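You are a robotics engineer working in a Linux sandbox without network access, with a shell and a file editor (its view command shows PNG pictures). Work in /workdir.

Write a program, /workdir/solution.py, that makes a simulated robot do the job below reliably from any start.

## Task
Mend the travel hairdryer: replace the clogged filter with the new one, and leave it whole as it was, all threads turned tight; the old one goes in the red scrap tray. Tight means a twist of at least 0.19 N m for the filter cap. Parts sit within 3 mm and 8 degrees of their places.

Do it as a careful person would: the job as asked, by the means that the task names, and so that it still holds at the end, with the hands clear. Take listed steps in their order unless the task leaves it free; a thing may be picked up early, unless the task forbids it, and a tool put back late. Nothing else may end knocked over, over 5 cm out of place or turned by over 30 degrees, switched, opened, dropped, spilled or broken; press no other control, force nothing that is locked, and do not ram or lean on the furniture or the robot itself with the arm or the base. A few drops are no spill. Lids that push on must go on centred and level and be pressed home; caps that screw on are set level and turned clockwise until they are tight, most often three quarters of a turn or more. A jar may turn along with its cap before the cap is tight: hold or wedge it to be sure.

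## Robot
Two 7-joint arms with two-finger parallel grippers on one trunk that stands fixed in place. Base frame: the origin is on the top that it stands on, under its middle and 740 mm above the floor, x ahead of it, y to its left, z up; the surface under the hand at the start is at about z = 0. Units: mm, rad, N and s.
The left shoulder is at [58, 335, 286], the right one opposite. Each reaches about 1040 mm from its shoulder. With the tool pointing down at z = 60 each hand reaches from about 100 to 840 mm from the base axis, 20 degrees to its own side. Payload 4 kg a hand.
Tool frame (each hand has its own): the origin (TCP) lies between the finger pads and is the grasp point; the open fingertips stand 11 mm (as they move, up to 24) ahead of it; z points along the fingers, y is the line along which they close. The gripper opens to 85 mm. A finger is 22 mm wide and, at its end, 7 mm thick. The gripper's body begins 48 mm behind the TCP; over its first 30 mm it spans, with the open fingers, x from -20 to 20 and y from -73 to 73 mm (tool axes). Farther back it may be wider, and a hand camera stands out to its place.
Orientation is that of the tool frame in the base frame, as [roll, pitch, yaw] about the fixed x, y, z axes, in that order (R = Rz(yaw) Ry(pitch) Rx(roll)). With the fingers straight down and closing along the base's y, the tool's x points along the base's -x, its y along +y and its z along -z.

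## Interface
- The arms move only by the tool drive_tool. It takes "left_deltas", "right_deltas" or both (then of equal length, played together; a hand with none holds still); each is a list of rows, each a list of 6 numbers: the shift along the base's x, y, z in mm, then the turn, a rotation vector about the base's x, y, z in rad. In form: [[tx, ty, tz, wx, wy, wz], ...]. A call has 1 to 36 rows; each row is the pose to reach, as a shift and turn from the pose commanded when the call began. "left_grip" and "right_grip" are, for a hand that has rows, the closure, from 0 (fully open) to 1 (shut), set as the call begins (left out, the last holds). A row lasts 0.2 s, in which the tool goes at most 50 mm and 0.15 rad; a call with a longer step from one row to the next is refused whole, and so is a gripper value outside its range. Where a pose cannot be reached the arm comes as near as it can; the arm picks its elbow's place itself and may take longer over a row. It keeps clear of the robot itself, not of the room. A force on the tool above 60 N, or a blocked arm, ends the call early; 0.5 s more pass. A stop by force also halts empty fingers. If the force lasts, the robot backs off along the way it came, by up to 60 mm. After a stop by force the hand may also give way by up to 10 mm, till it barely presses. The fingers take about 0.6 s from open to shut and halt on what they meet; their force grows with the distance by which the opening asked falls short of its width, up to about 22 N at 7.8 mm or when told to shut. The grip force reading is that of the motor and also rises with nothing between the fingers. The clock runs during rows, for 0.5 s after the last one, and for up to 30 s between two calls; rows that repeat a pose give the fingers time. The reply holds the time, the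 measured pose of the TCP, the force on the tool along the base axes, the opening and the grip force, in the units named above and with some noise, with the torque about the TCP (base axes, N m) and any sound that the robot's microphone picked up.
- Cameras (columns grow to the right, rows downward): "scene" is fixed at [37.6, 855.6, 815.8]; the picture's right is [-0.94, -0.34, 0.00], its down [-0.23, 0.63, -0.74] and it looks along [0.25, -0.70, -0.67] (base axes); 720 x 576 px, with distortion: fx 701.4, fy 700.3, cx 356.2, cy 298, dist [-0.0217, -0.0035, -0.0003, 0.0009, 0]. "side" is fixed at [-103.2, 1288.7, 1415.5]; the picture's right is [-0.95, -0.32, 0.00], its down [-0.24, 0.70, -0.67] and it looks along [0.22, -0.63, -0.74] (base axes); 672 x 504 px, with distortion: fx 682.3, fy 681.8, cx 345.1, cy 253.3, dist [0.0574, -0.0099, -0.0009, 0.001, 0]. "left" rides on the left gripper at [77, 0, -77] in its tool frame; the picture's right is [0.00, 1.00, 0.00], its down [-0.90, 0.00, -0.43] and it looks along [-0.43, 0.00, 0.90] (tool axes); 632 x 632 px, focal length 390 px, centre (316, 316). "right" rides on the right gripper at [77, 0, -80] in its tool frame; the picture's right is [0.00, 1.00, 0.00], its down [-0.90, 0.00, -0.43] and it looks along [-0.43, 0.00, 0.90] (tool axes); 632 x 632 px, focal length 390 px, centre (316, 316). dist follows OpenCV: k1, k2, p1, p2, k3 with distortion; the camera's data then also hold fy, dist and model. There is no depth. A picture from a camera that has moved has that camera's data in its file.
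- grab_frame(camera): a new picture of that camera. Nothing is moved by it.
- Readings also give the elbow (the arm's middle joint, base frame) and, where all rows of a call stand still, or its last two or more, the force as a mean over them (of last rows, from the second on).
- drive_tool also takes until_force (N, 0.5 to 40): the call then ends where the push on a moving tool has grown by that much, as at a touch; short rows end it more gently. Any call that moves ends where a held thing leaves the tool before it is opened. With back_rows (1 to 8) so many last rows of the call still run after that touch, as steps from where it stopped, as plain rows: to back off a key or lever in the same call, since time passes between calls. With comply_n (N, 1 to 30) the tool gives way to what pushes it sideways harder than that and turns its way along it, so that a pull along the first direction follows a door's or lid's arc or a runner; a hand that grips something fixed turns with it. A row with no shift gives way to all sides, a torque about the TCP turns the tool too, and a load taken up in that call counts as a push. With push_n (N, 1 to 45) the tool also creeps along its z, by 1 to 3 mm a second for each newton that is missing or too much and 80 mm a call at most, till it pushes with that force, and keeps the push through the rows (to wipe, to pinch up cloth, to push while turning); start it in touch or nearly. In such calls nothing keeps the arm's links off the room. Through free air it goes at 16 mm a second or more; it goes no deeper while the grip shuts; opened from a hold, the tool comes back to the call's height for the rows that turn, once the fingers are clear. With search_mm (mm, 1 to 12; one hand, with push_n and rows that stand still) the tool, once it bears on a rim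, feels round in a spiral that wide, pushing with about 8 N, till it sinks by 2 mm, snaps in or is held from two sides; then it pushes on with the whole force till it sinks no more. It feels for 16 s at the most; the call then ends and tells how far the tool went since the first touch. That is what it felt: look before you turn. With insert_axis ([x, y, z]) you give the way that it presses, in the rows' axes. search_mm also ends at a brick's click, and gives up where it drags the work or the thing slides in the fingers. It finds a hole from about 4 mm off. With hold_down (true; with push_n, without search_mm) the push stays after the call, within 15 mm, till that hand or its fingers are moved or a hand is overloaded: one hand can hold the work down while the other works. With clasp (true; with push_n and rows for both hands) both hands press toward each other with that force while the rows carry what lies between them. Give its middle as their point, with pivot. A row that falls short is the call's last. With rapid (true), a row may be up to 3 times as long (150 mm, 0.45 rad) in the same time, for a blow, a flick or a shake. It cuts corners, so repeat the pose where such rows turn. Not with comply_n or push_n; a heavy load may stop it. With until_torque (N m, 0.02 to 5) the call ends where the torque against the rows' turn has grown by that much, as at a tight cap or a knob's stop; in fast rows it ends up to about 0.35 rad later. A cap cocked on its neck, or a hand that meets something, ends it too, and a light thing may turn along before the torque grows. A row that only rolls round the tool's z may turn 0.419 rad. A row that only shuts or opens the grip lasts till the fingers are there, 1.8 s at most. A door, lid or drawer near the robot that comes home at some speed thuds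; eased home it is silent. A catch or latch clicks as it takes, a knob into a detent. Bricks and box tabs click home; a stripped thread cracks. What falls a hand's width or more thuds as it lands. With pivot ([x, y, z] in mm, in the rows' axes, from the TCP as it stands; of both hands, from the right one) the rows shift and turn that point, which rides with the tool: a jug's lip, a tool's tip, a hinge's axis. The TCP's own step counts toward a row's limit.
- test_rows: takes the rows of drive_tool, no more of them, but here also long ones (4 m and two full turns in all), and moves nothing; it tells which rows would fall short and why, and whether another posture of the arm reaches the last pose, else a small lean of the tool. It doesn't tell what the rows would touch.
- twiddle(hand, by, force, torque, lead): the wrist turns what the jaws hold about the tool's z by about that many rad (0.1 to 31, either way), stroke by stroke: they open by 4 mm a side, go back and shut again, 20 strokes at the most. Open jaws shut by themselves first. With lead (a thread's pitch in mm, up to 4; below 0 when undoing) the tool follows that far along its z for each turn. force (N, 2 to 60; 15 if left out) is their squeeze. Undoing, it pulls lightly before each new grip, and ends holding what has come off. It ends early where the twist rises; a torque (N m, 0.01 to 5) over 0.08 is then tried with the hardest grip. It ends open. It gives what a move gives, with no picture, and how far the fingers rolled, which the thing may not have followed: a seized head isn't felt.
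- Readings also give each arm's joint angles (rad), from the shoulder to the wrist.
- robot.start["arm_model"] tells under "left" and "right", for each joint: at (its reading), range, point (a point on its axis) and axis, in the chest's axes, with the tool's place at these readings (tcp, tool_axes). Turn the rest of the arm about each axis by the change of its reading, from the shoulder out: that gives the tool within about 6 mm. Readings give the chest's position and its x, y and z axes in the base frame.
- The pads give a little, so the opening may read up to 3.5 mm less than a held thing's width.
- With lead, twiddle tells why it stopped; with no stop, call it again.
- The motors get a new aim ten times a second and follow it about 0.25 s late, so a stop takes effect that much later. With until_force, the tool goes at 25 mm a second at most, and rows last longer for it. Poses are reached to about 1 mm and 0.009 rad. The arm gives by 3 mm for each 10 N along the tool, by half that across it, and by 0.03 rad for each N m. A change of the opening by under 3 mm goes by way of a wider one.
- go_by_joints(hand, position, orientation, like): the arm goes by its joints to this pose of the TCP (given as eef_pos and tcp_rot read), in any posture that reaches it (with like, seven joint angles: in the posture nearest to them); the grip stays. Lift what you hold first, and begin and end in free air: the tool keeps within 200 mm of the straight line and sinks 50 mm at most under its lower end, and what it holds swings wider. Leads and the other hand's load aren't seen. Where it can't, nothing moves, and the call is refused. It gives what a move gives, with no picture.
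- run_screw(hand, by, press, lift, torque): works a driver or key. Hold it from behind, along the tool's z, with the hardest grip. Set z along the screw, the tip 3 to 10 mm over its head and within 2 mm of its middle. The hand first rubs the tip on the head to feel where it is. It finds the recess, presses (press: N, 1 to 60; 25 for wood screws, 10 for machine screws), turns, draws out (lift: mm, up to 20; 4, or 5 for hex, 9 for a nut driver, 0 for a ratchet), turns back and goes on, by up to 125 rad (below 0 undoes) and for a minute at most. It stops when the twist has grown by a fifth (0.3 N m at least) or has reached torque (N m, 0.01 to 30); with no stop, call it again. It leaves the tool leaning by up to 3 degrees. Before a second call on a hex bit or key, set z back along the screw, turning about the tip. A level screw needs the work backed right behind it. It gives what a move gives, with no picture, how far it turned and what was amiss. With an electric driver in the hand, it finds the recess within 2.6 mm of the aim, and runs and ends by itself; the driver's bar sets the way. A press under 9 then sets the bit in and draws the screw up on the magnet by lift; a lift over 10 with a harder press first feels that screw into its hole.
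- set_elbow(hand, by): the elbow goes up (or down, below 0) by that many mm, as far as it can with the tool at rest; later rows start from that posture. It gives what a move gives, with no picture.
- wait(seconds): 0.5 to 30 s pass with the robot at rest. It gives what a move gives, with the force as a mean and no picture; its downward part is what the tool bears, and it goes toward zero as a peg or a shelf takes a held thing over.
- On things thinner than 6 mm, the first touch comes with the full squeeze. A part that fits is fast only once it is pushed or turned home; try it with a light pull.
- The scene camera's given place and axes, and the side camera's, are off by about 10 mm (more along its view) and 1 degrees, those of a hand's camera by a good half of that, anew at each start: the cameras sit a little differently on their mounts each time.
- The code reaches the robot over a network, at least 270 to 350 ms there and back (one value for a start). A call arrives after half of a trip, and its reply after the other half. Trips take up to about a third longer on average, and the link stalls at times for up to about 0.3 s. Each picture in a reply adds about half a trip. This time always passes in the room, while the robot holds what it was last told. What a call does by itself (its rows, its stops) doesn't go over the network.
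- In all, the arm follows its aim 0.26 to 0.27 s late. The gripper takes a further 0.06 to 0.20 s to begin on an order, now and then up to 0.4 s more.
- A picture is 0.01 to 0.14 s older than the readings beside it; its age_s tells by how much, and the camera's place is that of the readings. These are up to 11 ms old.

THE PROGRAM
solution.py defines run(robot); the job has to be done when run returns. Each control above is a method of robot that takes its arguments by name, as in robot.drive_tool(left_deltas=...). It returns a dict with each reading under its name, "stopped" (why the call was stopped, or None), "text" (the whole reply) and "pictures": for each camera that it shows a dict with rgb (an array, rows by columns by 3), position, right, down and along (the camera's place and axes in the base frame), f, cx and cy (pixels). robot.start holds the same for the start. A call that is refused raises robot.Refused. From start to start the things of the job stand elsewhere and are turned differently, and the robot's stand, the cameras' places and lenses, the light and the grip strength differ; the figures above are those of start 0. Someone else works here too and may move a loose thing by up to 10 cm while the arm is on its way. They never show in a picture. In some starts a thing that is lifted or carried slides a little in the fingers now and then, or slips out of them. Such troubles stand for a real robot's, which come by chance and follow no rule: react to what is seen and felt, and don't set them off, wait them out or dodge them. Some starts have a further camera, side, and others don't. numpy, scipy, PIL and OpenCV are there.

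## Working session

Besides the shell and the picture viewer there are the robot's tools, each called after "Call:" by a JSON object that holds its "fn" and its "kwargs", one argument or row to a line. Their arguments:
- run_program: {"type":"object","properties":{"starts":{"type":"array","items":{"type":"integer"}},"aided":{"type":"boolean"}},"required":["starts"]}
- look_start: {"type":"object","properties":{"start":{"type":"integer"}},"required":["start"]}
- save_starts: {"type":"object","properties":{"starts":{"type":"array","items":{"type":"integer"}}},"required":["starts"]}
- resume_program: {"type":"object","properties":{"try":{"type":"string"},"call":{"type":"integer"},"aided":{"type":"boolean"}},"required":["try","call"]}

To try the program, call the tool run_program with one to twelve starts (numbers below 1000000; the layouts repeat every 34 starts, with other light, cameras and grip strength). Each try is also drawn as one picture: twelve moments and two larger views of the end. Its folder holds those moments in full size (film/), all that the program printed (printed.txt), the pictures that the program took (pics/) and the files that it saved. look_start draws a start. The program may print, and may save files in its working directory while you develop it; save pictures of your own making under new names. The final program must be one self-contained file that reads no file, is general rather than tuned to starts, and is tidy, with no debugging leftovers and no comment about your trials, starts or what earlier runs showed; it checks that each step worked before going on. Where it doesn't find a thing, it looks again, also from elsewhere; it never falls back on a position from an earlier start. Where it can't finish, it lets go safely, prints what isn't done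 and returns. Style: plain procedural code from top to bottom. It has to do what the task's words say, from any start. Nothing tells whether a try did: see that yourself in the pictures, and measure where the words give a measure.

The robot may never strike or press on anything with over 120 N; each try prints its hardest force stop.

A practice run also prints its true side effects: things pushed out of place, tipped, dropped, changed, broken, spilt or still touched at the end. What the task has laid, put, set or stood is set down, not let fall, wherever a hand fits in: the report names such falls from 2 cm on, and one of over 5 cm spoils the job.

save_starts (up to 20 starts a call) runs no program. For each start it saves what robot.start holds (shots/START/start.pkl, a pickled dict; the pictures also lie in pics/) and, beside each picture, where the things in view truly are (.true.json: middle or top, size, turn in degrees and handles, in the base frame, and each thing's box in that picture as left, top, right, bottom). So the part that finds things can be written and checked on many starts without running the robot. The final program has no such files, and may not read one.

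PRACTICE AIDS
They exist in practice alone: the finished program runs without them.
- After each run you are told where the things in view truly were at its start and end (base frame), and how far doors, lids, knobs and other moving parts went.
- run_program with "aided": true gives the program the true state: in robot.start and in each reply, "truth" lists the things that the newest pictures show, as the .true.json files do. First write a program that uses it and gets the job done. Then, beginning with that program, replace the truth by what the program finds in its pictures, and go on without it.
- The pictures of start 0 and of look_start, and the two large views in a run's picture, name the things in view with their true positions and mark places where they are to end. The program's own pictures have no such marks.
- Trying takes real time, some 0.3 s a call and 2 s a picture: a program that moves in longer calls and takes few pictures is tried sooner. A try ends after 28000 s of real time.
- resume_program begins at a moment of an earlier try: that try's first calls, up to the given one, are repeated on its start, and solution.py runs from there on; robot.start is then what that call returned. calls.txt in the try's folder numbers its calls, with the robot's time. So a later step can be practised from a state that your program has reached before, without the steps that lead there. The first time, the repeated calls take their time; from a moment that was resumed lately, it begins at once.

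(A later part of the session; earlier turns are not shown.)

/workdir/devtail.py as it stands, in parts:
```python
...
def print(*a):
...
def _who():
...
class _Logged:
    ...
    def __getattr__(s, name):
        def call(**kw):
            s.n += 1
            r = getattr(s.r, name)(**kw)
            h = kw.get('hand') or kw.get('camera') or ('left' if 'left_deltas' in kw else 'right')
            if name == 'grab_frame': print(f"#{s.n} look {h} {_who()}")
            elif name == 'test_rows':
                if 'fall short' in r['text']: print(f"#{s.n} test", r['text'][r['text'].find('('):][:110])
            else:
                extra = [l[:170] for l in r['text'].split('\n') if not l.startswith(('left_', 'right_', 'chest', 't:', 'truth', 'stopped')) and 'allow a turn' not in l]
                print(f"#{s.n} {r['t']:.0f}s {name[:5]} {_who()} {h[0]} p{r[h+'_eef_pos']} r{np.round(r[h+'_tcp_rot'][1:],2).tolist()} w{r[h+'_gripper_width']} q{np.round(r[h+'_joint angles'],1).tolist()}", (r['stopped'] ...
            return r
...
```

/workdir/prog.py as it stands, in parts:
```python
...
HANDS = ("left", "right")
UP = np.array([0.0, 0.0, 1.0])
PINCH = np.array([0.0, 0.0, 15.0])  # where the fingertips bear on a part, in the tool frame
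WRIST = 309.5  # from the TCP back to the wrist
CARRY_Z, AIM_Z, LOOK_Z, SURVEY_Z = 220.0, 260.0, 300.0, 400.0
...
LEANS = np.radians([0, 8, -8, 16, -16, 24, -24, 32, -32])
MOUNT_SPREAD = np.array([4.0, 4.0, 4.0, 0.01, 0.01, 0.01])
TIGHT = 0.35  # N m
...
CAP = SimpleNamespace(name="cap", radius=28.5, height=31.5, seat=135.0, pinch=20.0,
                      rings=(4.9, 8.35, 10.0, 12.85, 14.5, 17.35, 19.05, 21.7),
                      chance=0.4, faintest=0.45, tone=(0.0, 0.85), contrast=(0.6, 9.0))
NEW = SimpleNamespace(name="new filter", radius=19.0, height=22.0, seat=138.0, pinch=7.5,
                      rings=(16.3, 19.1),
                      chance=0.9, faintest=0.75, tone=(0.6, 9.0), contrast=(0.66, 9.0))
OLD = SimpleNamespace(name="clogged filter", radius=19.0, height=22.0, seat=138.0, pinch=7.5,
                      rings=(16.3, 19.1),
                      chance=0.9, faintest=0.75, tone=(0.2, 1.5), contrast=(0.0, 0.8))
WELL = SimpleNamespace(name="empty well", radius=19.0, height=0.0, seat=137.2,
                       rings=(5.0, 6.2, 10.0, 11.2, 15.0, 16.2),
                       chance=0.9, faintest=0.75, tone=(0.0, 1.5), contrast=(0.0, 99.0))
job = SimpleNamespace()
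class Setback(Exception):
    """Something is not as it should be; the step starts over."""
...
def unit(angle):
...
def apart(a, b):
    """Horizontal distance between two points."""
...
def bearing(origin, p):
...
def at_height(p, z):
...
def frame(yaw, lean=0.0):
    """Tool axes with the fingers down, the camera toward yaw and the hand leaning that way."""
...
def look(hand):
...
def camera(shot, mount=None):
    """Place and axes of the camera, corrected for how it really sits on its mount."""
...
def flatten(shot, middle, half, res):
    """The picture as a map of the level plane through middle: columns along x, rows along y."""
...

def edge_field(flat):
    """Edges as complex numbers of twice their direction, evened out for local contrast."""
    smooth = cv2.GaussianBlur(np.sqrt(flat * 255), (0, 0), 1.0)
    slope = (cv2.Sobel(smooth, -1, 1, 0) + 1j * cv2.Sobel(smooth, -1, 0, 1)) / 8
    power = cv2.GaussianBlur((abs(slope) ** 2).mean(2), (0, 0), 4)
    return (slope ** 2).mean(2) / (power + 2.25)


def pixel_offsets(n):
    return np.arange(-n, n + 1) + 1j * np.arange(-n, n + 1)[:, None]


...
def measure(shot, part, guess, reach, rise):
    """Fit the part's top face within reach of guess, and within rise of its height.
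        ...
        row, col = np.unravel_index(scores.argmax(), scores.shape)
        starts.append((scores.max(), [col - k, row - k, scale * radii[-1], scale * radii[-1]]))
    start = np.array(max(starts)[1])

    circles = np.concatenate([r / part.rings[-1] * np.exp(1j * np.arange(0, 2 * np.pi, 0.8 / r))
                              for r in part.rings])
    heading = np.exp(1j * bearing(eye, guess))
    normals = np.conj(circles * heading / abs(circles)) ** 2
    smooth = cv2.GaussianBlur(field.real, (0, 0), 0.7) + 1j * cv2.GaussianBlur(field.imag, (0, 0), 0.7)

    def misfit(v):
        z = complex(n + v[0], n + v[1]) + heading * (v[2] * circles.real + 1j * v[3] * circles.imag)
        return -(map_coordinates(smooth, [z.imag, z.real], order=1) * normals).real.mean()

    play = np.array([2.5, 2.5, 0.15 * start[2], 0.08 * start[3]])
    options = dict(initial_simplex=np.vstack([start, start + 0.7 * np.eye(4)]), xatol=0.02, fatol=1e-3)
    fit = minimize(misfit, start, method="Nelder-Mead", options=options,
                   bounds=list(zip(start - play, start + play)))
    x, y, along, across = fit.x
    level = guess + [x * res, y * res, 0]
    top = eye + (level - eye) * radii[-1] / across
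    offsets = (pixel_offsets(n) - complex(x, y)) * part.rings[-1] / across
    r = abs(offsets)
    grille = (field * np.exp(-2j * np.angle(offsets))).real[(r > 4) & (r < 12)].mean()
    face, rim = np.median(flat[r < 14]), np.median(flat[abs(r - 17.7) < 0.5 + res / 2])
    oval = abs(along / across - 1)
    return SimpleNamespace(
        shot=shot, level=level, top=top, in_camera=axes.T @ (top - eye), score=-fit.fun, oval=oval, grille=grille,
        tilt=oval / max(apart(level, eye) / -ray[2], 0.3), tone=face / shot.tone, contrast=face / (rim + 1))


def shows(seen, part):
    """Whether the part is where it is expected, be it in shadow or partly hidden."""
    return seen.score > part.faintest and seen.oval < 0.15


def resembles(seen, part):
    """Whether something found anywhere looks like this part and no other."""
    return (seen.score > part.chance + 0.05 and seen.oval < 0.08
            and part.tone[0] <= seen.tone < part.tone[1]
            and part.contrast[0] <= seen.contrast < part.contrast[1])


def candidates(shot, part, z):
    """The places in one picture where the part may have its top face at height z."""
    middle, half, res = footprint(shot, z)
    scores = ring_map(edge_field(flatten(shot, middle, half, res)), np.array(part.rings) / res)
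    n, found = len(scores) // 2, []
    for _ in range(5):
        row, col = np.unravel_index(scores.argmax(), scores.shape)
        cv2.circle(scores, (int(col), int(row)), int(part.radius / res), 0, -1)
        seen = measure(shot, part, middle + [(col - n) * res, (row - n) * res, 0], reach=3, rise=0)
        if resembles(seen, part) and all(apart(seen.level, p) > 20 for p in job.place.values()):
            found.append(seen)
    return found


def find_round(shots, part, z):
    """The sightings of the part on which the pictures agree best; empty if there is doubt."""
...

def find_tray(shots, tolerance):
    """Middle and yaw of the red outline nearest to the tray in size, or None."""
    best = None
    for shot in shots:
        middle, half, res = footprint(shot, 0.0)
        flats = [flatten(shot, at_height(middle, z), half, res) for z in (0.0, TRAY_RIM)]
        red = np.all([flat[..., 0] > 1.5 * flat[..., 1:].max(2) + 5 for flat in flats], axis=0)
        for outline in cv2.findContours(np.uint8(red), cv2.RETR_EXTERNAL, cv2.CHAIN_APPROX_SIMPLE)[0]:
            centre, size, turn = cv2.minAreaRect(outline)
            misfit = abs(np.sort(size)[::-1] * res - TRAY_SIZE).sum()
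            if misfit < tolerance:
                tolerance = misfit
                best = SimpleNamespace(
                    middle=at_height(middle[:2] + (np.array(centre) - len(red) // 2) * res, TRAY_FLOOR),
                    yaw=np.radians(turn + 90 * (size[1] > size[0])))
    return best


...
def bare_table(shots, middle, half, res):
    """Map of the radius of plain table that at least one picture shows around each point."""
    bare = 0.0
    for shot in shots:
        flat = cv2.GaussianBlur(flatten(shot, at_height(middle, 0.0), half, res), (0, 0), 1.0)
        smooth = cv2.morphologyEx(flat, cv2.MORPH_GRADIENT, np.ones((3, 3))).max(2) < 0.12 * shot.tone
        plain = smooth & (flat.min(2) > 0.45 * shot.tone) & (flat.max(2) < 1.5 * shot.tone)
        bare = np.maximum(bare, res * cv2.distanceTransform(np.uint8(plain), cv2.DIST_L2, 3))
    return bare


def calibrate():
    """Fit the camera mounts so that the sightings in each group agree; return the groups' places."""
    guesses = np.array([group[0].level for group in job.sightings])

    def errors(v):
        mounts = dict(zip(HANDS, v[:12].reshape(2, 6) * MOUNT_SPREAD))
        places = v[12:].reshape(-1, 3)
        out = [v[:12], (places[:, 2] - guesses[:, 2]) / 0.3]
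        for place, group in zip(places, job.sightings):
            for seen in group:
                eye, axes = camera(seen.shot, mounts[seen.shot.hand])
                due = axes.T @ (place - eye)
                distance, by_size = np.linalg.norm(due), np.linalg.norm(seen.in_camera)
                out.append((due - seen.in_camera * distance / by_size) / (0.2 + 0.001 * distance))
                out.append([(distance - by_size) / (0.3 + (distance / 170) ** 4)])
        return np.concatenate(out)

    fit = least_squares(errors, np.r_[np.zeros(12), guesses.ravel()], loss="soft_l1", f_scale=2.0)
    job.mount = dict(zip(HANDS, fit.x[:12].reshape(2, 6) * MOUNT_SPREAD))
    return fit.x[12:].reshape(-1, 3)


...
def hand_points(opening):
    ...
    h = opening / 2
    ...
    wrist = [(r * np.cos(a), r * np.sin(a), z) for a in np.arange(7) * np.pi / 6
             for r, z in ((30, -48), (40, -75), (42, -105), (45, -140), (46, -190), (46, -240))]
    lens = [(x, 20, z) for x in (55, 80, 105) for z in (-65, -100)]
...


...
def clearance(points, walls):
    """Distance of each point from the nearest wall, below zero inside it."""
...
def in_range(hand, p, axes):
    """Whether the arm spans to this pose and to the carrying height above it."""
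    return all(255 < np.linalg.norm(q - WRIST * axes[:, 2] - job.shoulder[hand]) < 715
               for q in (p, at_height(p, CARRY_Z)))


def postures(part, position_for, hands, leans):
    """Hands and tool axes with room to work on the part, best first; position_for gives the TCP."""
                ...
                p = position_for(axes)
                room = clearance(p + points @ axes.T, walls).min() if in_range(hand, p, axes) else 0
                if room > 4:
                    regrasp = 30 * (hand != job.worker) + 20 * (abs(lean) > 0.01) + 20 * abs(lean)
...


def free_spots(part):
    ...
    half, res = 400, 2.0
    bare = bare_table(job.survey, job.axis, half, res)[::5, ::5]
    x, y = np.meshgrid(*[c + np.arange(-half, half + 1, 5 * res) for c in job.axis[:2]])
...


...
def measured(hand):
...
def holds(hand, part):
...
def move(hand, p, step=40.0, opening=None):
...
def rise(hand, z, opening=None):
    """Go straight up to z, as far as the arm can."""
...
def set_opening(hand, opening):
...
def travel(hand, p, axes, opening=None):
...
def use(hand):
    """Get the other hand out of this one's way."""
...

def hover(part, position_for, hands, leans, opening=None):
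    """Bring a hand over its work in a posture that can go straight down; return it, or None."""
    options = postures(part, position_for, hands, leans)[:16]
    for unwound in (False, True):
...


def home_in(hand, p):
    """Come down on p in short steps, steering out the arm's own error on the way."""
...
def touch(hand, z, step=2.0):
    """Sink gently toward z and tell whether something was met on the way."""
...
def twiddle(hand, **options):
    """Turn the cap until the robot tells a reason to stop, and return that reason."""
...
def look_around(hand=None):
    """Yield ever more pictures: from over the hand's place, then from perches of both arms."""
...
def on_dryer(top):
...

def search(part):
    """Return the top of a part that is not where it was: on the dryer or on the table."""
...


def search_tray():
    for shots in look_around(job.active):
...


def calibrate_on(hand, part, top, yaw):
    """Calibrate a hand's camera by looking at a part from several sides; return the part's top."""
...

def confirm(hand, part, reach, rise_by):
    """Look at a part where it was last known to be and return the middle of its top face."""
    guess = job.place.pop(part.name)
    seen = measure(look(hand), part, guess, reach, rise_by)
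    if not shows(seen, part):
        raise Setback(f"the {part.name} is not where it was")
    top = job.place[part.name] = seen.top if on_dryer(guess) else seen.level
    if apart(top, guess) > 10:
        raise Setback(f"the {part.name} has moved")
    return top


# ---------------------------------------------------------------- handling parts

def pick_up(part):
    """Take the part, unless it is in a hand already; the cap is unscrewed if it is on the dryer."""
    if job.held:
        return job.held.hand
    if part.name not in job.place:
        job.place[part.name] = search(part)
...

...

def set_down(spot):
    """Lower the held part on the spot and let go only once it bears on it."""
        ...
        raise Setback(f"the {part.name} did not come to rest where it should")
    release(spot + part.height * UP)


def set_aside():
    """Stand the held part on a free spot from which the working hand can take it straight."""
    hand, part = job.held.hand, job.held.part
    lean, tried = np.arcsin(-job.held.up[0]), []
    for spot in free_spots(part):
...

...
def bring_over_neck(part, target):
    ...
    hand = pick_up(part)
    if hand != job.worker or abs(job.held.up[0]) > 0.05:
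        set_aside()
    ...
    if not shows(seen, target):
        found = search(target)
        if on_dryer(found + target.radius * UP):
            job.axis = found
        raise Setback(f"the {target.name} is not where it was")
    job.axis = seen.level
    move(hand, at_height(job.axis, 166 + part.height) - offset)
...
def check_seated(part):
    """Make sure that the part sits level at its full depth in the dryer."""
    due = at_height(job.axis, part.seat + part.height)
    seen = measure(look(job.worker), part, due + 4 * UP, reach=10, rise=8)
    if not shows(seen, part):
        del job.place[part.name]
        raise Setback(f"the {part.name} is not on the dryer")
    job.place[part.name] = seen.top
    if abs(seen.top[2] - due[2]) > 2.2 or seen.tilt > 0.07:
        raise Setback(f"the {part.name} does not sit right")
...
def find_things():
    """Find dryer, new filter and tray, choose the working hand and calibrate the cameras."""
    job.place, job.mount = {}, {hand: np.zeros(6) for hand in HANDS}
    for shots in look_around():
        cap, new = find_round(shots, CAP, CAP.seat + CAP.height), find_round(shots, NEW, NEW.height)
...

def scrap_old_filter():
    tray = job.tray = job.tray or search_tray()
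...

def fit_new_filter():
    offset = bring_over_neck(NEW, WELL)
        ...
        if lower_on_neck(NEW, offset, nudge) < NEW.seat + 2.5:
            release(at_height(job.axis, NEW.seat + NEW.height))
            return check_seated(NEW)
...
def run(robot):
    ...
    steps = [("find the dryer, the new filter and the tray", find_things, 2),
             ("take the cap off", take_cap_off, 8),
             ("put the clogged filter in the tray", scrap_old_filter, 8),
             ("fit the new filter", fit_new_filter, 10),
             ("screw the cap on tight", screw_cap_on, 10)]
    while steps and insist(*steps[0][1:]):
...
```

```bash
cd /workdir && cat > patch1.py <<'E'
s=open('prog.py').read()
def rep(a,b,n=1):
    global s
    assert s.count(a)==n,(s.count(a),a)
    s=s.replace(a,b)
def between(start,end,new):
    global s
    i=s.index(start); j=s.index(end,i)
    s=s[:i]+new+s[j:]

rep('''MOUNT_SPREAD =''','''STEEPEST = np.radians([-58, 32])  # the leans at which the hand still clears the table
MOUNT_SPREAD =''')
rep('''    grille = (field * np.exp(-2j * np.angle(offsets))).real[(r > 4) & (r < 12)].mean()
''','''    wires = (field * np.exp(-2j * np.angle(offsets))).real[(r > 4) & (r < 12)].mean()
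''')
rep("oval=oval, grille=grille,","oval=oval, wires=wires,")
rep('''    return seen.score > part.faintest and seen.oval < 0.15
''','''    return seen.score > part.faintest and seen.oval < 0.15 and (part is WELL or seen.wires < 0.55)
''')
rep('''    return (seen.score > part.chance + 0.05 and seen.oval < 0.08
''','''    return (seen.score > part.chance + 0.05 and seen.oval < 0.08 and seen.wires < 0.55
''')
rep('''def candidates(shot, part, z):''','''def accounted_for(p):
    """Whether another part is known to be at this place, or a close look found nothing there."""
    return any(apart(p, q) < 20 for q in [*job.place.values(), *job.vacant])


def candidates(shot, part, z):''')
rep("if resembles(seen, part) and all(apart(seen.level, p) > 20 for p in job.place.values()):","if resembles(seen, part) and not accounted_for(seen.level):")
rep('''def calibrate():''','''def outline_score(shot, field, part, middle, yaw):
    """How well the edges in a picture follow the outline of the part, lying with its axis along yaw."""
    turns = np.arange(0, 2 * np.pi, np.pi / 12)[:, None]
    rim = middle + part.radius * (np.cos(turns) * unit(yaw + np.pi / 2) + np.sin(turns) * UP)
    eye, axes = camera(shot)
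    rays = np.vstack([rim + end * part.height * unit(yaw) - eye for end in (-0.5, 0.5)]) @ axes @ shot.lens.T
    corners = cv2.convexHull(np.float32(rays[:, :2] / rays[:, 2:]))[:, 0] @ [1, 1j]
    sides = np.roll(corners, -1) - corners
    z = corners + sides * np.linspace(0.1, 0.9, 5)[:, None]
    edges = map_coordinates(field, [z.imag, z.real], order=1).mean(0)
    return -(edges * np.conj(sides) ** 2 / abs(sides)).real.sum() / abs(sides).sum()


def new_things(shots, part):
    """Places that were bare at the start and are covered in all of these pictures, likeliest first."""
    half, res = 450, 2.0
    middle = at_height(job.axis, part.radius)
    in_view = sum(flatten(shot, middle, half, res).max(2) > 0 for shot in shots) >= 2
    covered = in_view & (bare_table(shots, middle, half, res) < 3)
    covered &= bare_table(job.survey, at_height(middle, 0.0), half, res) > 4
    sigma = part.radius / res / 2
    blobs = cv2.GaussianBlur(np.float32(covered), (0, 0), sigma)
    blobs -= cv2.GaussianBlur(blobs, (0, 0), 2 * sigma)
    for _ in range(6):
        row, col = np.unravel_index(blobs.argmax(), blobs.shape)
        cv2.circle(blobs, (int(col), int(row)), int(3 * sigma), 0, -1)
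        yield middle + [col * res - half, row * res - half, 0]


def find_lying(shots, part):
    """Middle and axis of the part if the pictures show it lying on its side, else None."""
    fields = [blur(edge_field(np.float32(shot.rgb)), 1.3) for shot in shots]
    best, evidence = None, 0.3
    for guess in new_things(shots, part):
        views = sorted(zip(shots, fields), key=lambda view: off_centre(view[0], guess))[:3]

        def misfit(v):
            return -np.mean([outline_score(*view, part, guess + [v[0], v[1], 0], v[2] / 20) for view in views])

        grid = np.mgrid[-9:10:3, -9:10:3, 0:20 * np.pi:5].reshape(3, -1).T
        start = min(grid, key=misfit)
        fit = minimize(misfit, start, method="Nelder-Mead",
                       options=dict(initial_simplex=np.vstack([start, start + 2 * np.eye(3)]), xatol=0.1))
        middle = guess + [fit.x[0], fit.x[1], 0]
        print("    lying", np.round(middle), np.round(np.degrees(fit.x[2] / 20)), round(-fit.fun, 2))
        if -fit.fun > evidence and not accounted_for(middle):
            best, evidence = (middle, unit(fit.x[2] / 20)), -fit.fun
    return best


def calibrate():''')
rep('''def pixel_offsets(n):''','''def blur(field, sigma):
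    return cv2.GaussianBlur(field.real, (0, 0), sigma) + 1j * cv2.GaussianBlur(field.imag, (0, 0), sigma)


def pixel_offsets(n):''')
rep('''    smooth = cv2.GaussianBlur(field.real, (0, 0), 0.7) + 1j * cv2.GaussianBlur(field.imag, (0, 0), 0.7)
''','''    smooth = blur(field, 0.7)
''')
rep('''def edge_field(flat):''','''def off_centre(shot, p):
    """How far p is from the part of the picture that the fingers leave free."""
    eye, axes = camera(shot)
    ray = axes.T @ (p - eye)
    return np.linalg.norm(ray / np.linalg.norm(ray) - [0, -0.2, 0.98])


def edge_field(flat):''')
rep('''        red = np.all([flat[..., 0] > 1.5 * flat[..., 1:].max(2) + 5 for flat in flats], axis=0)
''','''        red = is_red(flats[0]) & is_red(flats[1])
''')
rep('''def find_tray(shots, tolerance):''','''def is_red(flat):
    return flat[..., 0] > 1.5 * flat[..., 1:].max(2) + 5


def find_tray(shots, tolerance):''')
rep('''    """Map of the radius of plain table that at least one picture shows around each point."""''','''    """Map of the radius of plain table or tray that at least one picture shows around each point."""''')
rep("flatten(shot, at_height(middle, 0.0), half, res), (0, 0), 1.0)","flatten(shot, middle, half, res), (0, 0), 1.0)")
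rep('''        plain = smooth & (flat.min(2) > 0.45 * shot.tone) & (flat.max(2) < 1.5 * shot.tone)
''','''        plain = (smooth & (flat.min(2) > 0.45 * shot.tone) & (flat.max(2) < 1.5 * shot.tone)) | is_red(flat)
''')
rep("bare_table(job.survey, job.axis, half, res)[::5, ::5]","bare_table(job.survey, at_height(job.axis, 0.0), half, res)[::5, ::5]")

rep('''    """Whether the arm spans to this pose and to the carrying height above it."""
    return all(255 < np.linalg.norm(q - WRIST * axes[:, 2] - job.shoulder[hand]) < 715
               for q in (p, at_height(p, CARRY_Z)))
''','''    """Whether the arm spans to this pose and the carrying height above it, not from the far side."""
    wrists = [q - WRIST * axes[:, 2] for q in (p, at_height(p, CARRY_Z))]
    return axes[0, 2] > -0.45 and all(255 < np.linalg.norm(w - job.shoulder[hand]) < 715 for w in wrists)
''')
rep("def postures(part, position_for, hands, leans):","def postures(part, position_for, hands, leans, suits=lambda axes: True):")
rep("room = clearance(p + points @ axes.T, walls).min() if in_range(hand, p, axes) else 0\n                if room > 4:",
    "room = clearance(p + points @ axes.T, walls).min()\n                if room > 4 and suits(axes) and in_range(hand, p, axes):")
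rep("def hover(part, position_for, hands, leans, opening=None):","def hover(part, position_for, hands, leans, opening=None, suits=lambda axes: True):")
rep("options = postures(part, position_for, hands, leans)[:16]","options = postures(part, position_for, hands, leans, suits)[:16]")

between("def search(part):","def search_tray():",'''def seen_on_dryer(part):
    """Look at the dryer; return the sighting of the part unless what belongs under it shows better."""
    use(job.worker)
    travel(job.worker, at_height(job.axis, CARRY_Z), frame(job.yaw), 85)
    shot, under = look(job.worker), NEW if part is CAP else WELL
    seen = measure(shot, part, at_height(job.axis, part.seat + part.height + 5), reach=16, rise=10)
    beneath = measure(shot, under, at_height(job.axis, under.seat + under.height), reach=5, rise=1)
    return seen if shows(seen, part) and seen.score > 0.85 * beneath.score else None


def search(part):
    """Find a part that is not where it was; return its highest point and its upward axis."""
    for batch, shots in enumerate(look_around(job.active)):
        group = find_round(shots, part, part.height) or (part is CAP and find_round(shots, CAP, 2.0))
        if group:
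            return at_height(np.mean([seen.level for seen in group], axis=0), part.height), UP
        lying = find_lying(shots, part)
        if lying:
            middle, axis = lying
            return middle + part.radius * UP, axis if axis @ job.up[part.name] >= 0 else -axis
        seen = batch == 0 and seen_on_dryer(part)
        if seen:
            return seen.top, UP
    job.vacant = []
    raise Setback(f"the {part.name} is not to be seen")


def locate(part):
    if part.name not in job.place:
        job.place[part.name], job.up[part.name] = search(part)
    return job.place[part.name]


''')
between("def confirm(hand","# ---------------------------------------------------------------- handling",'''def confirm(hand, part, reach, rise_by):
    """Look at a part where it was last known to stand and return the middle of its top face."""
    guess, shot = job.place.pop(part.name), look(hand)
    if part is CAP and not on_dryer(guess):
        grille = measure(shot, CAP, guess - 14 * UP, reach + 5, rise=22)
        if shows(grille, CAP) and grille.top[2] < 17:
            job.place[CAP.name], job.up[CAP.name] = at_height(grille.top, CAP.height), -UP
            raise Setback("the cap lies upside down")
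    seen = measure(shot, part, guess, reach, rise_by)
    if not shows(seen, part):
        job.vacant.append(guess)
        raise Setback(f"the {part.name} is not where it was")
    top = job.place[part.name] = seen.top if on_dryer(guess) else seen.level
    if apart(top, guess) > 10:
        raise Setback(f"the {part.name} has moved")
    return top


''')
between("def pick_up(part):","def set_down(spot):",'''def take(hand, part, top, up, grasp):
    """Go down around the part, shut the fingers and lift it; a cap on the dryer is unscrewed."""
    axes, place = job.aim[hand][1], job.place.pop(part.name)
    home_in(hand, at_height(grasp, place[2] + 25))
    touch(hand, grasp[2], step=4.0)
    if measured(hand)[0][2] > grasp[2] + 4:
        raise Setback(f"the fingers did not get down around the {part.name}")
    if part is CAP and on_dryer(place):
        if "come off" not in twiddle(hand, by=-16, lead=-3):
            raise Setback("the cap has not come off")
    else:
        set_opening(hand, 0)
    if not holds(hand, part):
        job.vacant.append(place)
        raise Setback(f"the fingers missed the {part.name}")
    job.held = SimpleNamespace(part=part, hand=hand, top=axes.T @ (top - grasp), up=axes.T @ up)
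    job.vacant = []
    move(hand, job.aim[hand][0] + 25 * UP, step=5.0)
    rise(hand, CARRY_Z)


def laying_lean(up):
    """For a part held with this upward axis, the lean that sets it down as upright as can be."""
    upright = np.arctan2(-up[0], -up[2])
    leans = upright - np.sign(upright) * np.radians([0, 90, 180])
    return next(np.clip(lean, *STEEPEST) for lean in leans if abs(np.clip(lean, *STEEPEST) - lean) < 0.2)


def turn_over(part):
    """Give a tumbled part a quarter turn toward upright, or at least bring it into the open."""
    up = job.up[part.name]
    middle = job.place[part.name] - (part.radius if up[2] == 0 else part.height / 2) * UP

    def position_for(axes):
        return middle - axes @ PINCH

    def across(axes):
        return abs(axes[:, 1] @ up) < 0.14

    def gains(axes):
        return across(axes) and (frame(0, laying_lean(axes.T @ up)) @ axes.T @ up)[2] > up[2] + 0.5

    opening = 2 * part.radius + 22
    hand = (hover(part, position_for, HANDS, [*LEANS, STEEPEST[0]], opening, gains)
            or hover(part, position_for, HANDS, LEANS, opening, across))
    if not hand:
        raise Setback(f"no hand gets at the {part.name}")
    grasp = position_for(job.aim[hand][1])
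    move(hand, grasp + 60 * UP)
    take(hand, part, middle + part.height / 2 * up, up, grasp)
    set_aside()


def pick_up(part):
    """Take the part from above, unless it is in a hand already, and return that hand."""
    if job.held:
        return job.held.hand
    top, opening = locate(part), 2 * part.radius + 18
    if job.up[part.name][2] < 1:
        turn_over(part)
        raise Setback(f"the {part.name} had tumbled")

    def position_for(axes):
        return top - part.pinch * UP - axes @ PINCH

    if on_dryer(top):
        hand = job.worker
        use(hand)
        travel(hand, at_height(top, CARRY_Z), frame(job.yaw), opening)
    else:
        hand = hover(part, position_for, HANDS, LEANS, opening)
        if not hand:
            raise Setback(f"no hand gets at the {part.name}")
        if hand not in job.calibrated:
            outward = bearing(job.shoulder[hand], top)
            job.place[part.name] = calibrate_on(hand, part, job.place.pop(part.name), outward)
            return pick_up(part)
    axes = job.aim[hand][1]
    top = confirm(hand, part, reach=20, rise_by=12)
    move(hand, position_for(axes) + 40 * UP)
    top = confirm(hand, part, reach=12, rise_by=6)
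    take(hand, part, top, UP, position_for(axes))
    return hand


def resting_on(spot):
    """For given tool axes, where the TCP is when the held part touches down on the spot."""
    held, part = job.held, job.held.part

    def position_for(axes):
        up = axes @ held.up
        middle = spot + (part.radius * np.hypot(up[0], up[1]) + part.height / 2 * abs(up[2])) * UP
        return middle + part.height / 2 * up - axes @ held.top

    return position_for


def release(spot):
    """Let go of the part on the spot; one that does not stand upright has to be looked for again."""
    hand, part = job.held.hand, job.held.part
    job.up[part.name], job.held = job.aim[hand][1] @ job.held.up, None
    if job.up[part.name][2] > 0.9:
        job.place[part.name], job.up[part.name] = spot + part.height * UP, UP
    set_opening(hand, 2 * part.radius + 14)
    move(hand, job.aim[hand][0] + 40 * UP, step=15.0)
    rise(hand, CARRY_Z)


''')
rep("    release(spot + part.height * UP)\n","    release(spot)\n")
rep("lean, tried = np.arcsin(-job.held.up[0]), []","lean, tried = laying_lean(job.held.up), []")
rep("if hand != job.worker or abs(job.held.up[0]) > 0.05:","if hand != job.worker or job.held.up[2] > -0.998:")
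rep('''        found = search(target)
        if on_dryer(found + target.radius * UP):
            job.axis = found
        raise Setback(f"the {target.name} is not where it was")
''','''        set_aside()
        raise Setback(f"the {target.name} does not show in the dryer")
''')
rep('''    due = at_height(job.axis, part.seat + part.height)
    seen = measure(look(job.worker), part, due + 4 * UP, reach=10, rise=8)
    if not shows(seen, part):
        del job.place[part.name]
''','''    seen = seen_on_dryer(part)
    if not seen:
        del job.place[part.name]
''')
rep("if abs(seen.top[2] - due[2]) > 2.2 or","if abs(seen.top[2] - part.seat - part.height) > 2.2 or")
rep("release(at_height(job.axis, NEW.seat + NEW.height))","release(at_height(job.axis, NEW.seat))")
rep('''    job.place, job.mount = {}, {hand: np.zeros(6) for hand in HANDS}
''','''    job.place, job.up, job.vacant = {}, {part.name: UP for part in (CAP, NEW, OLD)}, []
    job.mount = {hand: np.zeros(6) for hand in HANDS}
''')
between("def scrap_old_filter():","def fit_new_filter():",'''def in_tray(p):
    offset, yaw = p - job.tray.middle, job.tray.yaw
    return abs(offset @ unit(yaw)) < 45 and abs(offset @ unit(yaw + np.pi / 2)) < 35


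def scrap_old_filter():
    tray = job.tray = job.tray or search_tray()
    if not job.held and in_tray(locate(OLD)):
        return
    hand = pick_up(OLD)
    if not hover(OLD, resting_on(tray.middle), [hand], LEANS):
        raise Setback("the hand does not get into the tray")
    move(hand, resting_on(tray.middle)(job.aim[hand][1]) + 110 * UP)
    # The held filter may hide the tray, so its place counts as unknown until it is seen afterwards.
    job.tray, in_view = None, find_tray([look(hand)], tolerance=15)
    if in_view and apart(in_view.middle, tray.middle) > 10:
        raise Setback("the tray has moved")
    set_down(tray.middle)
    shot = look(hand)
    job.place.pop(OLD.name, None)
    seen = measure(shot, OLD, tray.middle + OLD.height * UP, reach=35, rise=4)
    if shows(seen, OLD):
        job.place[OLD.name], job.up[OLD.name] = seen.level, UP
    job.tray = find_tray([shot], tolerance=15) or search_tray()
    if not in_tray(locate(OLD)):
        raise Setback("the clogged filter is not in the tray")


''')
rep('''("take the cap off", take_cap_off, 8)''','''("take the cap off", take_cap_off, 12)''')
rep("scrap_old_filter, 8)","scrap_old_filter, 12)")
rep("fit_new_filter, 10)","fit_new_filter, 14)")
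rep("screw_cap_on, 10)","screw_cap_on, 14)")
open('prog.py','w').write(s)
E
python patch1.py && python -c "import prog" && wc -l prog.py && grep -n "job.axis =" prog.py
```

```text
1057 prog.py
892:    job.axis = seen.level
930:    job.axis = calibrate()[0]
944:    job.axis = job.place[CAP.name] = calibrate_on(job.worker, CAP, job.axis, job.yaw)
```

```bash
cd /workdir && cat > edit.py <<'E'
s=open('/workdir/prog.py').read()
def rep(a,b,n=1):
    global s
    assert s.count(a)==n,(s.count(a),a)
    s=s.replace(a,b)
def between(start,end,new):
    global s
    i=s.index(start); j=s.index(end,i)
    s=s[:i]+new+s[j:]
def save(): open('/workdir/prog.py','w').write(s)
E
python - <<'E'
from edit import *
rep('''    axes, place = job.aim[hand][1], job.place.pop(part.name)
''','''    axes, place = job.aim[hand][1], job.place[part.name]
''')
rep('''    if measured(hand)[0][2] > grasp[2] + 4:
        raise''','''    if measured(hand)[0][2] > grasp[2] + 4:
        del job.place[part.name]
        raise''')
rep('''        set_opening(hand, 0)
    if not holds(hand, part):''','''        set_opening(hand, 0)
    del job.place[part.name]
    if not holds(hand, part):''')
rep("(46, -190), (46, -240))]","(46, -190), (46, -240), (46, -300))]")
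save()
s=open('devtail.py').read()
s=s.replace('''            if name == 'grab_frame': print(f"#{s.n} look {h} {_who()}")''','''            if name == 'grab_frame':
                print(f"#{s.n} look {h} {_who()}")
                if r.get('truth'): print('    TRUTH', [(t['name'], t['centre'], t['yaw'], t['tilt']) for t in r['truth'] if 'filter' in t['name']])''')
open('devtail.py','w').write(s)
E
cat > tumbletail.py <<'E'


# ---- practice harness: lay the new filter and the cap on their sides before their steps
_fit, _screw, _tumbled = fit_new_filter, screw_cap_on, set()
def _tumble(part):
    if part.name not in _tumbled:
        _tumbled.add(part.name)
        print('DROP', part.name)
        locate(part)
        job.up[part.name] = -UP
        turn_over(part)
def fit_new_filter():
    _tumble(NEW); _fit()
def screw_cap_on():
    _tumble(CAP); _screw()
E
cat prog.py devtail.py tumbletail.py > solution.py; python -c "import solution"
```

```text
(no output)
```

Call:
{"fn": "run_program", "kwargs": {
  "starts": [1,6,12,19],
  "aided": true
}}

```text
start 1: the program ran to its end; ended at 1103 s after 520 calls; force stops 0; side effects: none; picture: runs/019_start1/film.png
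truly, at the start (base frame, mm): new filter middle [165.0, 219.0, 11.0], turned 170.0 degrees; filter cap middle [203.0, 303.0, 151.0], turned 0.0 degrees; clogged filter middle [203.0, 303.0, 149.0], turned 0.0 degrees; scrap tray top [175.0, 101.0, 4.0], turned -87.0 degrees; dryer leaflet middle [508.0, 188.0, 133.0], turned -88.0 degrees; long pin row middle [265.0, -17.0, 14.0], turned -94.0 degrees; long pin row middle [265.0, -62.0, 14.0], turned -90.0 degrees; travel dryer middle [268.0, 303.0, 77.0], turned 0.0 degrees; short pin row middle [265.0, -107.0, 14.0], turned -86.0 degrees; red scrap tray middle [175.0, 101.0, 13.0], turned -87.0 degrees; long pin row middle [182.0, -37.0, 14.0], turned -94.0 degrees; long pin row middle [265.0, -152.0, 14.0], turned -94.0 degrees; short pin row middle [265.0, -197.0, 14.0], turned -90.0 degrees; brush body middle [182.0, -197.0, 7.0], turned -90.0 degrees; long pin row middle [265.0, -242.0, 14.0], turned -86.0 degrees; hairbrush leaflet middle [581.0, -267.0, 133.0], turned -90.0 degrees
truly, at the end (base frame, mm): new filter middle [203.0, 303.0, 149.0], turned -77.0 degrees; filter cap middle [293.0, 171.0, 28.0], turned -128.0 degrees; clogged filter middle [173.0, 101.0, 15.0], turned -42.0 degrees; scrap tray top [175.0, 101.0, 4.0], turned -87.0 degrees; travel dryer middle [269.0, 304.0, 77.0], turned 1.0 degrees; dryer leaflet middle [508.0, 188.0, 133.0], turned -88.0 degrees; red scrap tray middle [175.0, 101.0, 13.0], turned -87.0 degrees; long pin row middle [265.0, -17.0, 14.0], turned -94.0 degrees; long pin row middle [265.0, -62.0, 14.0], turned -90.0 degrees; long pin row middle [182.0, -37.0, 14.0], turned -94.0 degrees; short pin row middle [265.0, -107.0, 14.0], turned -86.0 degrees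; long pin row middle [265.0, -152.0, 14.0], turned -94.0 degrees
Setback: the new filter had tumbled
Setback: the cap had tumbled
Setback: the cap had tumbled
Setback: the cap has left the fingers
Setback: the cap lies upside down
Setback: the cap had tumbled
Setback: the cap had tumbled
Setback: the cap had tumbled
Setback: the cap had tumbled
Setback: the cap had tumbled
Setback: the cap had tumbled
Setback: the cap had tumbled
Setback: the cap had tumbled
Setback: the cap had tumbled
Setback: the cap had tumbled
Not done: screw the cap on tight

start 6: the program ran to its end; ended at 472 s after 233 calls; force stops 0; side effects: none; picture: runs/019_start6/film.png
truly, at the start (base frame, mm): new filter middle [330.0, 428.0, 11.0], turned -6.0 degrees; filter cap middle [153.0, 553.0, 151.0], turned 0.0 degrees; clogged filter middle [153.0, 553.0, 149.0], turned 0.0 degrees; scrap tray top [200.0, 403.0, 4.0], turned -96.0 degrees; travel dryer middle [218.0, 553.0, 77.0], turned 0.0 degrees; hairbrush leaflet middle [531.0, -17.0, 133.0], turned -90.0 degrees; long pin row middle [215.0, 8.0, 14.0], turned -86.0 degrees; short pin row middle [215.0, 53.0, 14.0], turned -90.0 degrees; long pin row middle [215.0, 98.0, 14.0], turned -94.0 degrees; brush grip middle [213.0, -85.0, 9.0], turned -85.0 degrees; short pin row middle [215.0, 143.0, 14.0], turned -86.0 degrees; long pin row middle [215.0, 188.0, 14.0], turned -90.0 degrees; brush body middle [132.0, 53.0, 7.0], turned -90.0 degrees; long pin row middle [215.0, 233.0, 14.0], turned -94.0 degrees; red scrap tray middle [200.0, 403.0, 13.0], turned -96.0 degrees; peg block middle [207.0, -192.0, 10.0], turned -90.0 degrees
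truly, at the end (base frame, mm): new filter middle [154.0, 551.0, 149.0], turned 3.0 degrees; filter cap middle [324.0, 323.0, 16.0], turned 112.0 degrees; clogged filter middle [198.0, 403.0, 15.0], turned -67.0 degrees; scrap tray top [200.0, 403.0, 4.0], turned -96.0 degrees; travel dryer middle [218.0, 553.0, 77.0], turned 1.0 degrees; red scrap tray middle [200.0, 403.0, 13.0], turned -96.0 degrees; dryer leaflet middle [514.0, 436.0, 133.0], turned -92.0 degrees; peg block middle [207.0, -192.0, 10.0], turned -90.0 degrees; long pin row middle [215.0, 233.0, 14.0], turned -94.0 degrees
Setback: it found no way there; nothing moved
Setback: the new filter has to be taken again from straight above
Setback: the new filter has shifted in the fingers
Setback: the new filter has shifted in the fingers
Setback: the new filter does not sit right
Setback: the fingers missed the new filter
Setback: no hand gets at the new filter
Setback: no hand gets at the new filter
Setback: no hand gets at the new filter
Setback: no hand gets at the new filter
Setback: no hand gets at the new filter
Setback: no hand gets at the new filter
Setback: no hand gets at the new filter
Setback: no hand gets at the new filter
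Not done: fit the new filter
Not done: screw the cap on tight

start 12: the program ran to its end; ended at 621 s after 317 calls; force stops 0; side effects: none; picture: runs/019_start12/film.png
truly, at the start (base frame, mm): new filter middle [272.0, 171.0, 11.0], turned -93.0 degrees; filter cap middle [203.0, 303.0, 151.0], turned 0.0 degrees; clogged filter middle [203.0, 303.0, 149.0], turned 0.0 degrees; scrap tray top [141.0, 190.0, 4.0], turned -109.0 degrees; long pin row middle [265.0, -17.0, 14.0], turned -94.0 degrees; long pin row middle [265.0, -62.0, 14.0], turned -90.0 degrees; short pin row middle [265.0, -107.0, 14.0], turned -86.0 degrees; dryer leaflet middle [568.0, 190.0, 133.0], turned -90.0 degrees; long pin row middle [265.0, -152.0, 14.0], turned -94.0 degrees; long pin row middle [182.0, -37.0, 14.0], turned -94.0 degrees; travel dryer middle [268.0, 303.0, 77.0], turned 0.0 degrees; short pin row middle [265.0, -197.0, 14.0], turned -90.0 degrees; brush body middle [182.0, -197.0, 7.0], turned -90.0 degrees; long pin row middle [265.0, -242.0, 14.0], turned -86.0 degrees; hairbrush leaflet middle [581.0, -267.0, 133.0], turned -90.0 degrees; red scrap tray middle [141.0, 190.0, 13.0], turned -109.0 degrees
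truly, at the end (base frame, mm): new filter middle [204.0, 302.0, 149.0], turned 6.0 degrees; filter cap middle [246.0, 84.0, 16.0], turned -65.0 degrees; clogged filter middle [143.0, 190.0, 15.0], turned -66.0 degrees; scrap tray top [141.0, 190.0, 4.0], turned -109.0 degrees; travel dryer middle [269.0, 304.0, 77.0], turned 1.0 degrees; long pin row middle [265.0, -17.0, 14.0], turned -94.0 degrees; long pin row middle [182.0, -37.0, 14.0], turned -94.0 degrees; long pin row middle [265.0, -62.0, 14.0], turned -90.0 degrees; red scrap tray middle [141.0, 190.0, 13.0], turned -109.0 degrees; short pin row middle [265.0, -107.0, 14.0], turned -86.0 degrees; long pin row middle [265.0, -152.0, 14.0], turned -94.0 degrees; brush body middle [182.0, -197.0, 7.0], turned -90.0 degrees; dryer leaflet middle [568.0, 190.0, 133.0], turned -90.0 degrees; short pin row middle [265.0, -197.0, 14.0], turned -90.0 degrees; long pin row middle [265.0, -242.0, 14.0], turned -86.0 degrees
Setback: the new filter had tumbled
Setback: the cap had tumbled
Setback: the cap lies upside down
Setback: the cap had tumbled
Setback: the cap had tumbled
Setback: it found no way there; nothing moved
Setback: it found no way there; nothing moved
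Setback: it found no way there; nothing moved
Setback: it found no way there; nothing moved
Setback: it found no way there; nothing moved
Setback: it found no way there; nothing moved
Setback: it found no way there; nothing moved
Setback: it found no way there; nothing moved
Setback: it found no way there; nothing moved
Setback: it found no way there; nothing moved
Not done: screw the cap on tight

start 19: the program ran to its end; ended at 1024 s after 491 calls; force stops 0; side effects: none; picture: runs/019_start19/film.png
truly, at the start (base frame, mm): new filter middle [348.0, 477.0, 11.0], turned 77.0 degrees; filter cap middle [153.0, 553.0, 151.0], turned 0.0 degrees; clogged filter middle [153.0, 553.0, 149.0], turned 0.0 degrees; scrap tray top [205.0, 365.0, 4.0], turned -73.0 degrees; travel dryer middle [218.0, 553.0, 77.0], turned 0.0 degrees; hairbrush leaflet middle [531.0, -17.0, 133.0], turned -90.0 degrees; short pin row middle [215.0, 53.0, 14.0], turned -90.0 degrees; long pin row middle [215.0, 98.0, 14.0], turned -94.0 degrees; long pin row middle [215.0, 8.0, 14.0], turned -86.0 degrees; short pin row middle [215.0, 143.0, 14.0], turned -86.0 degrees; long pin row middle [215.0, 188.0, 14.0], turned -90.0 degrees
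truly, at the end (base frame, mm): new filter middle [153.0, 552.0, 149.0], turned 79.0 degrees; filter cap middle [288.0, 406.0, 29.0], turned -74.0 degrees; clogged filter middle [201.0, 360.0, 15.0], turned -52.0 degrees; scrap tray top [205.0, 365.0, 4.0], turned -73.0 degrees; travel dryer middle [219.0, 554.0, 77.0], turned 1.0 degrees; dryer leaflet middle [531.0, 440.0, 133.0], turned -92.0 degrees; red scrap tray middle [205.0, 365.0, 13.0], turned -73.0 degrees; long pin row middle [215.0, 233.0, 14.0], turned -94.0 degrees; long pin row middle [215.0, 188.0, 14.0], turned -90.0 degrees; long pin row middle [132.0, 213.0, 14.0], turned -94.0 degrees; short pin row middle [215.0, 143.0, 14.0], turned -86.0 degrees; peg block middle [207.0, -192.0, 10.0], turned -90.0 degrees; long pin row middle [215.0, 98.0, 14.0], turned -94.0 degrees
Setback: the fingers did not get down around the new filter
Setback: the cap had tumbled
Setback: the fingers did not get down around the cap
Setback: the cap had tumbled
Setback: the cap had tumbled
Setback: the cap had tumbled
Setback: the cap had tumbled
Setback: the cap had tumbled
Setback: the cap had tumbled
Setback: the cap had tumbled
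Setback: the cap had tumbled
Setback: the cap had tumbled
Setback: the cap had tumbled
Setback: the cap had tumbled
Setback: the cap had tumbled
Not done: screw the cap on tight
```

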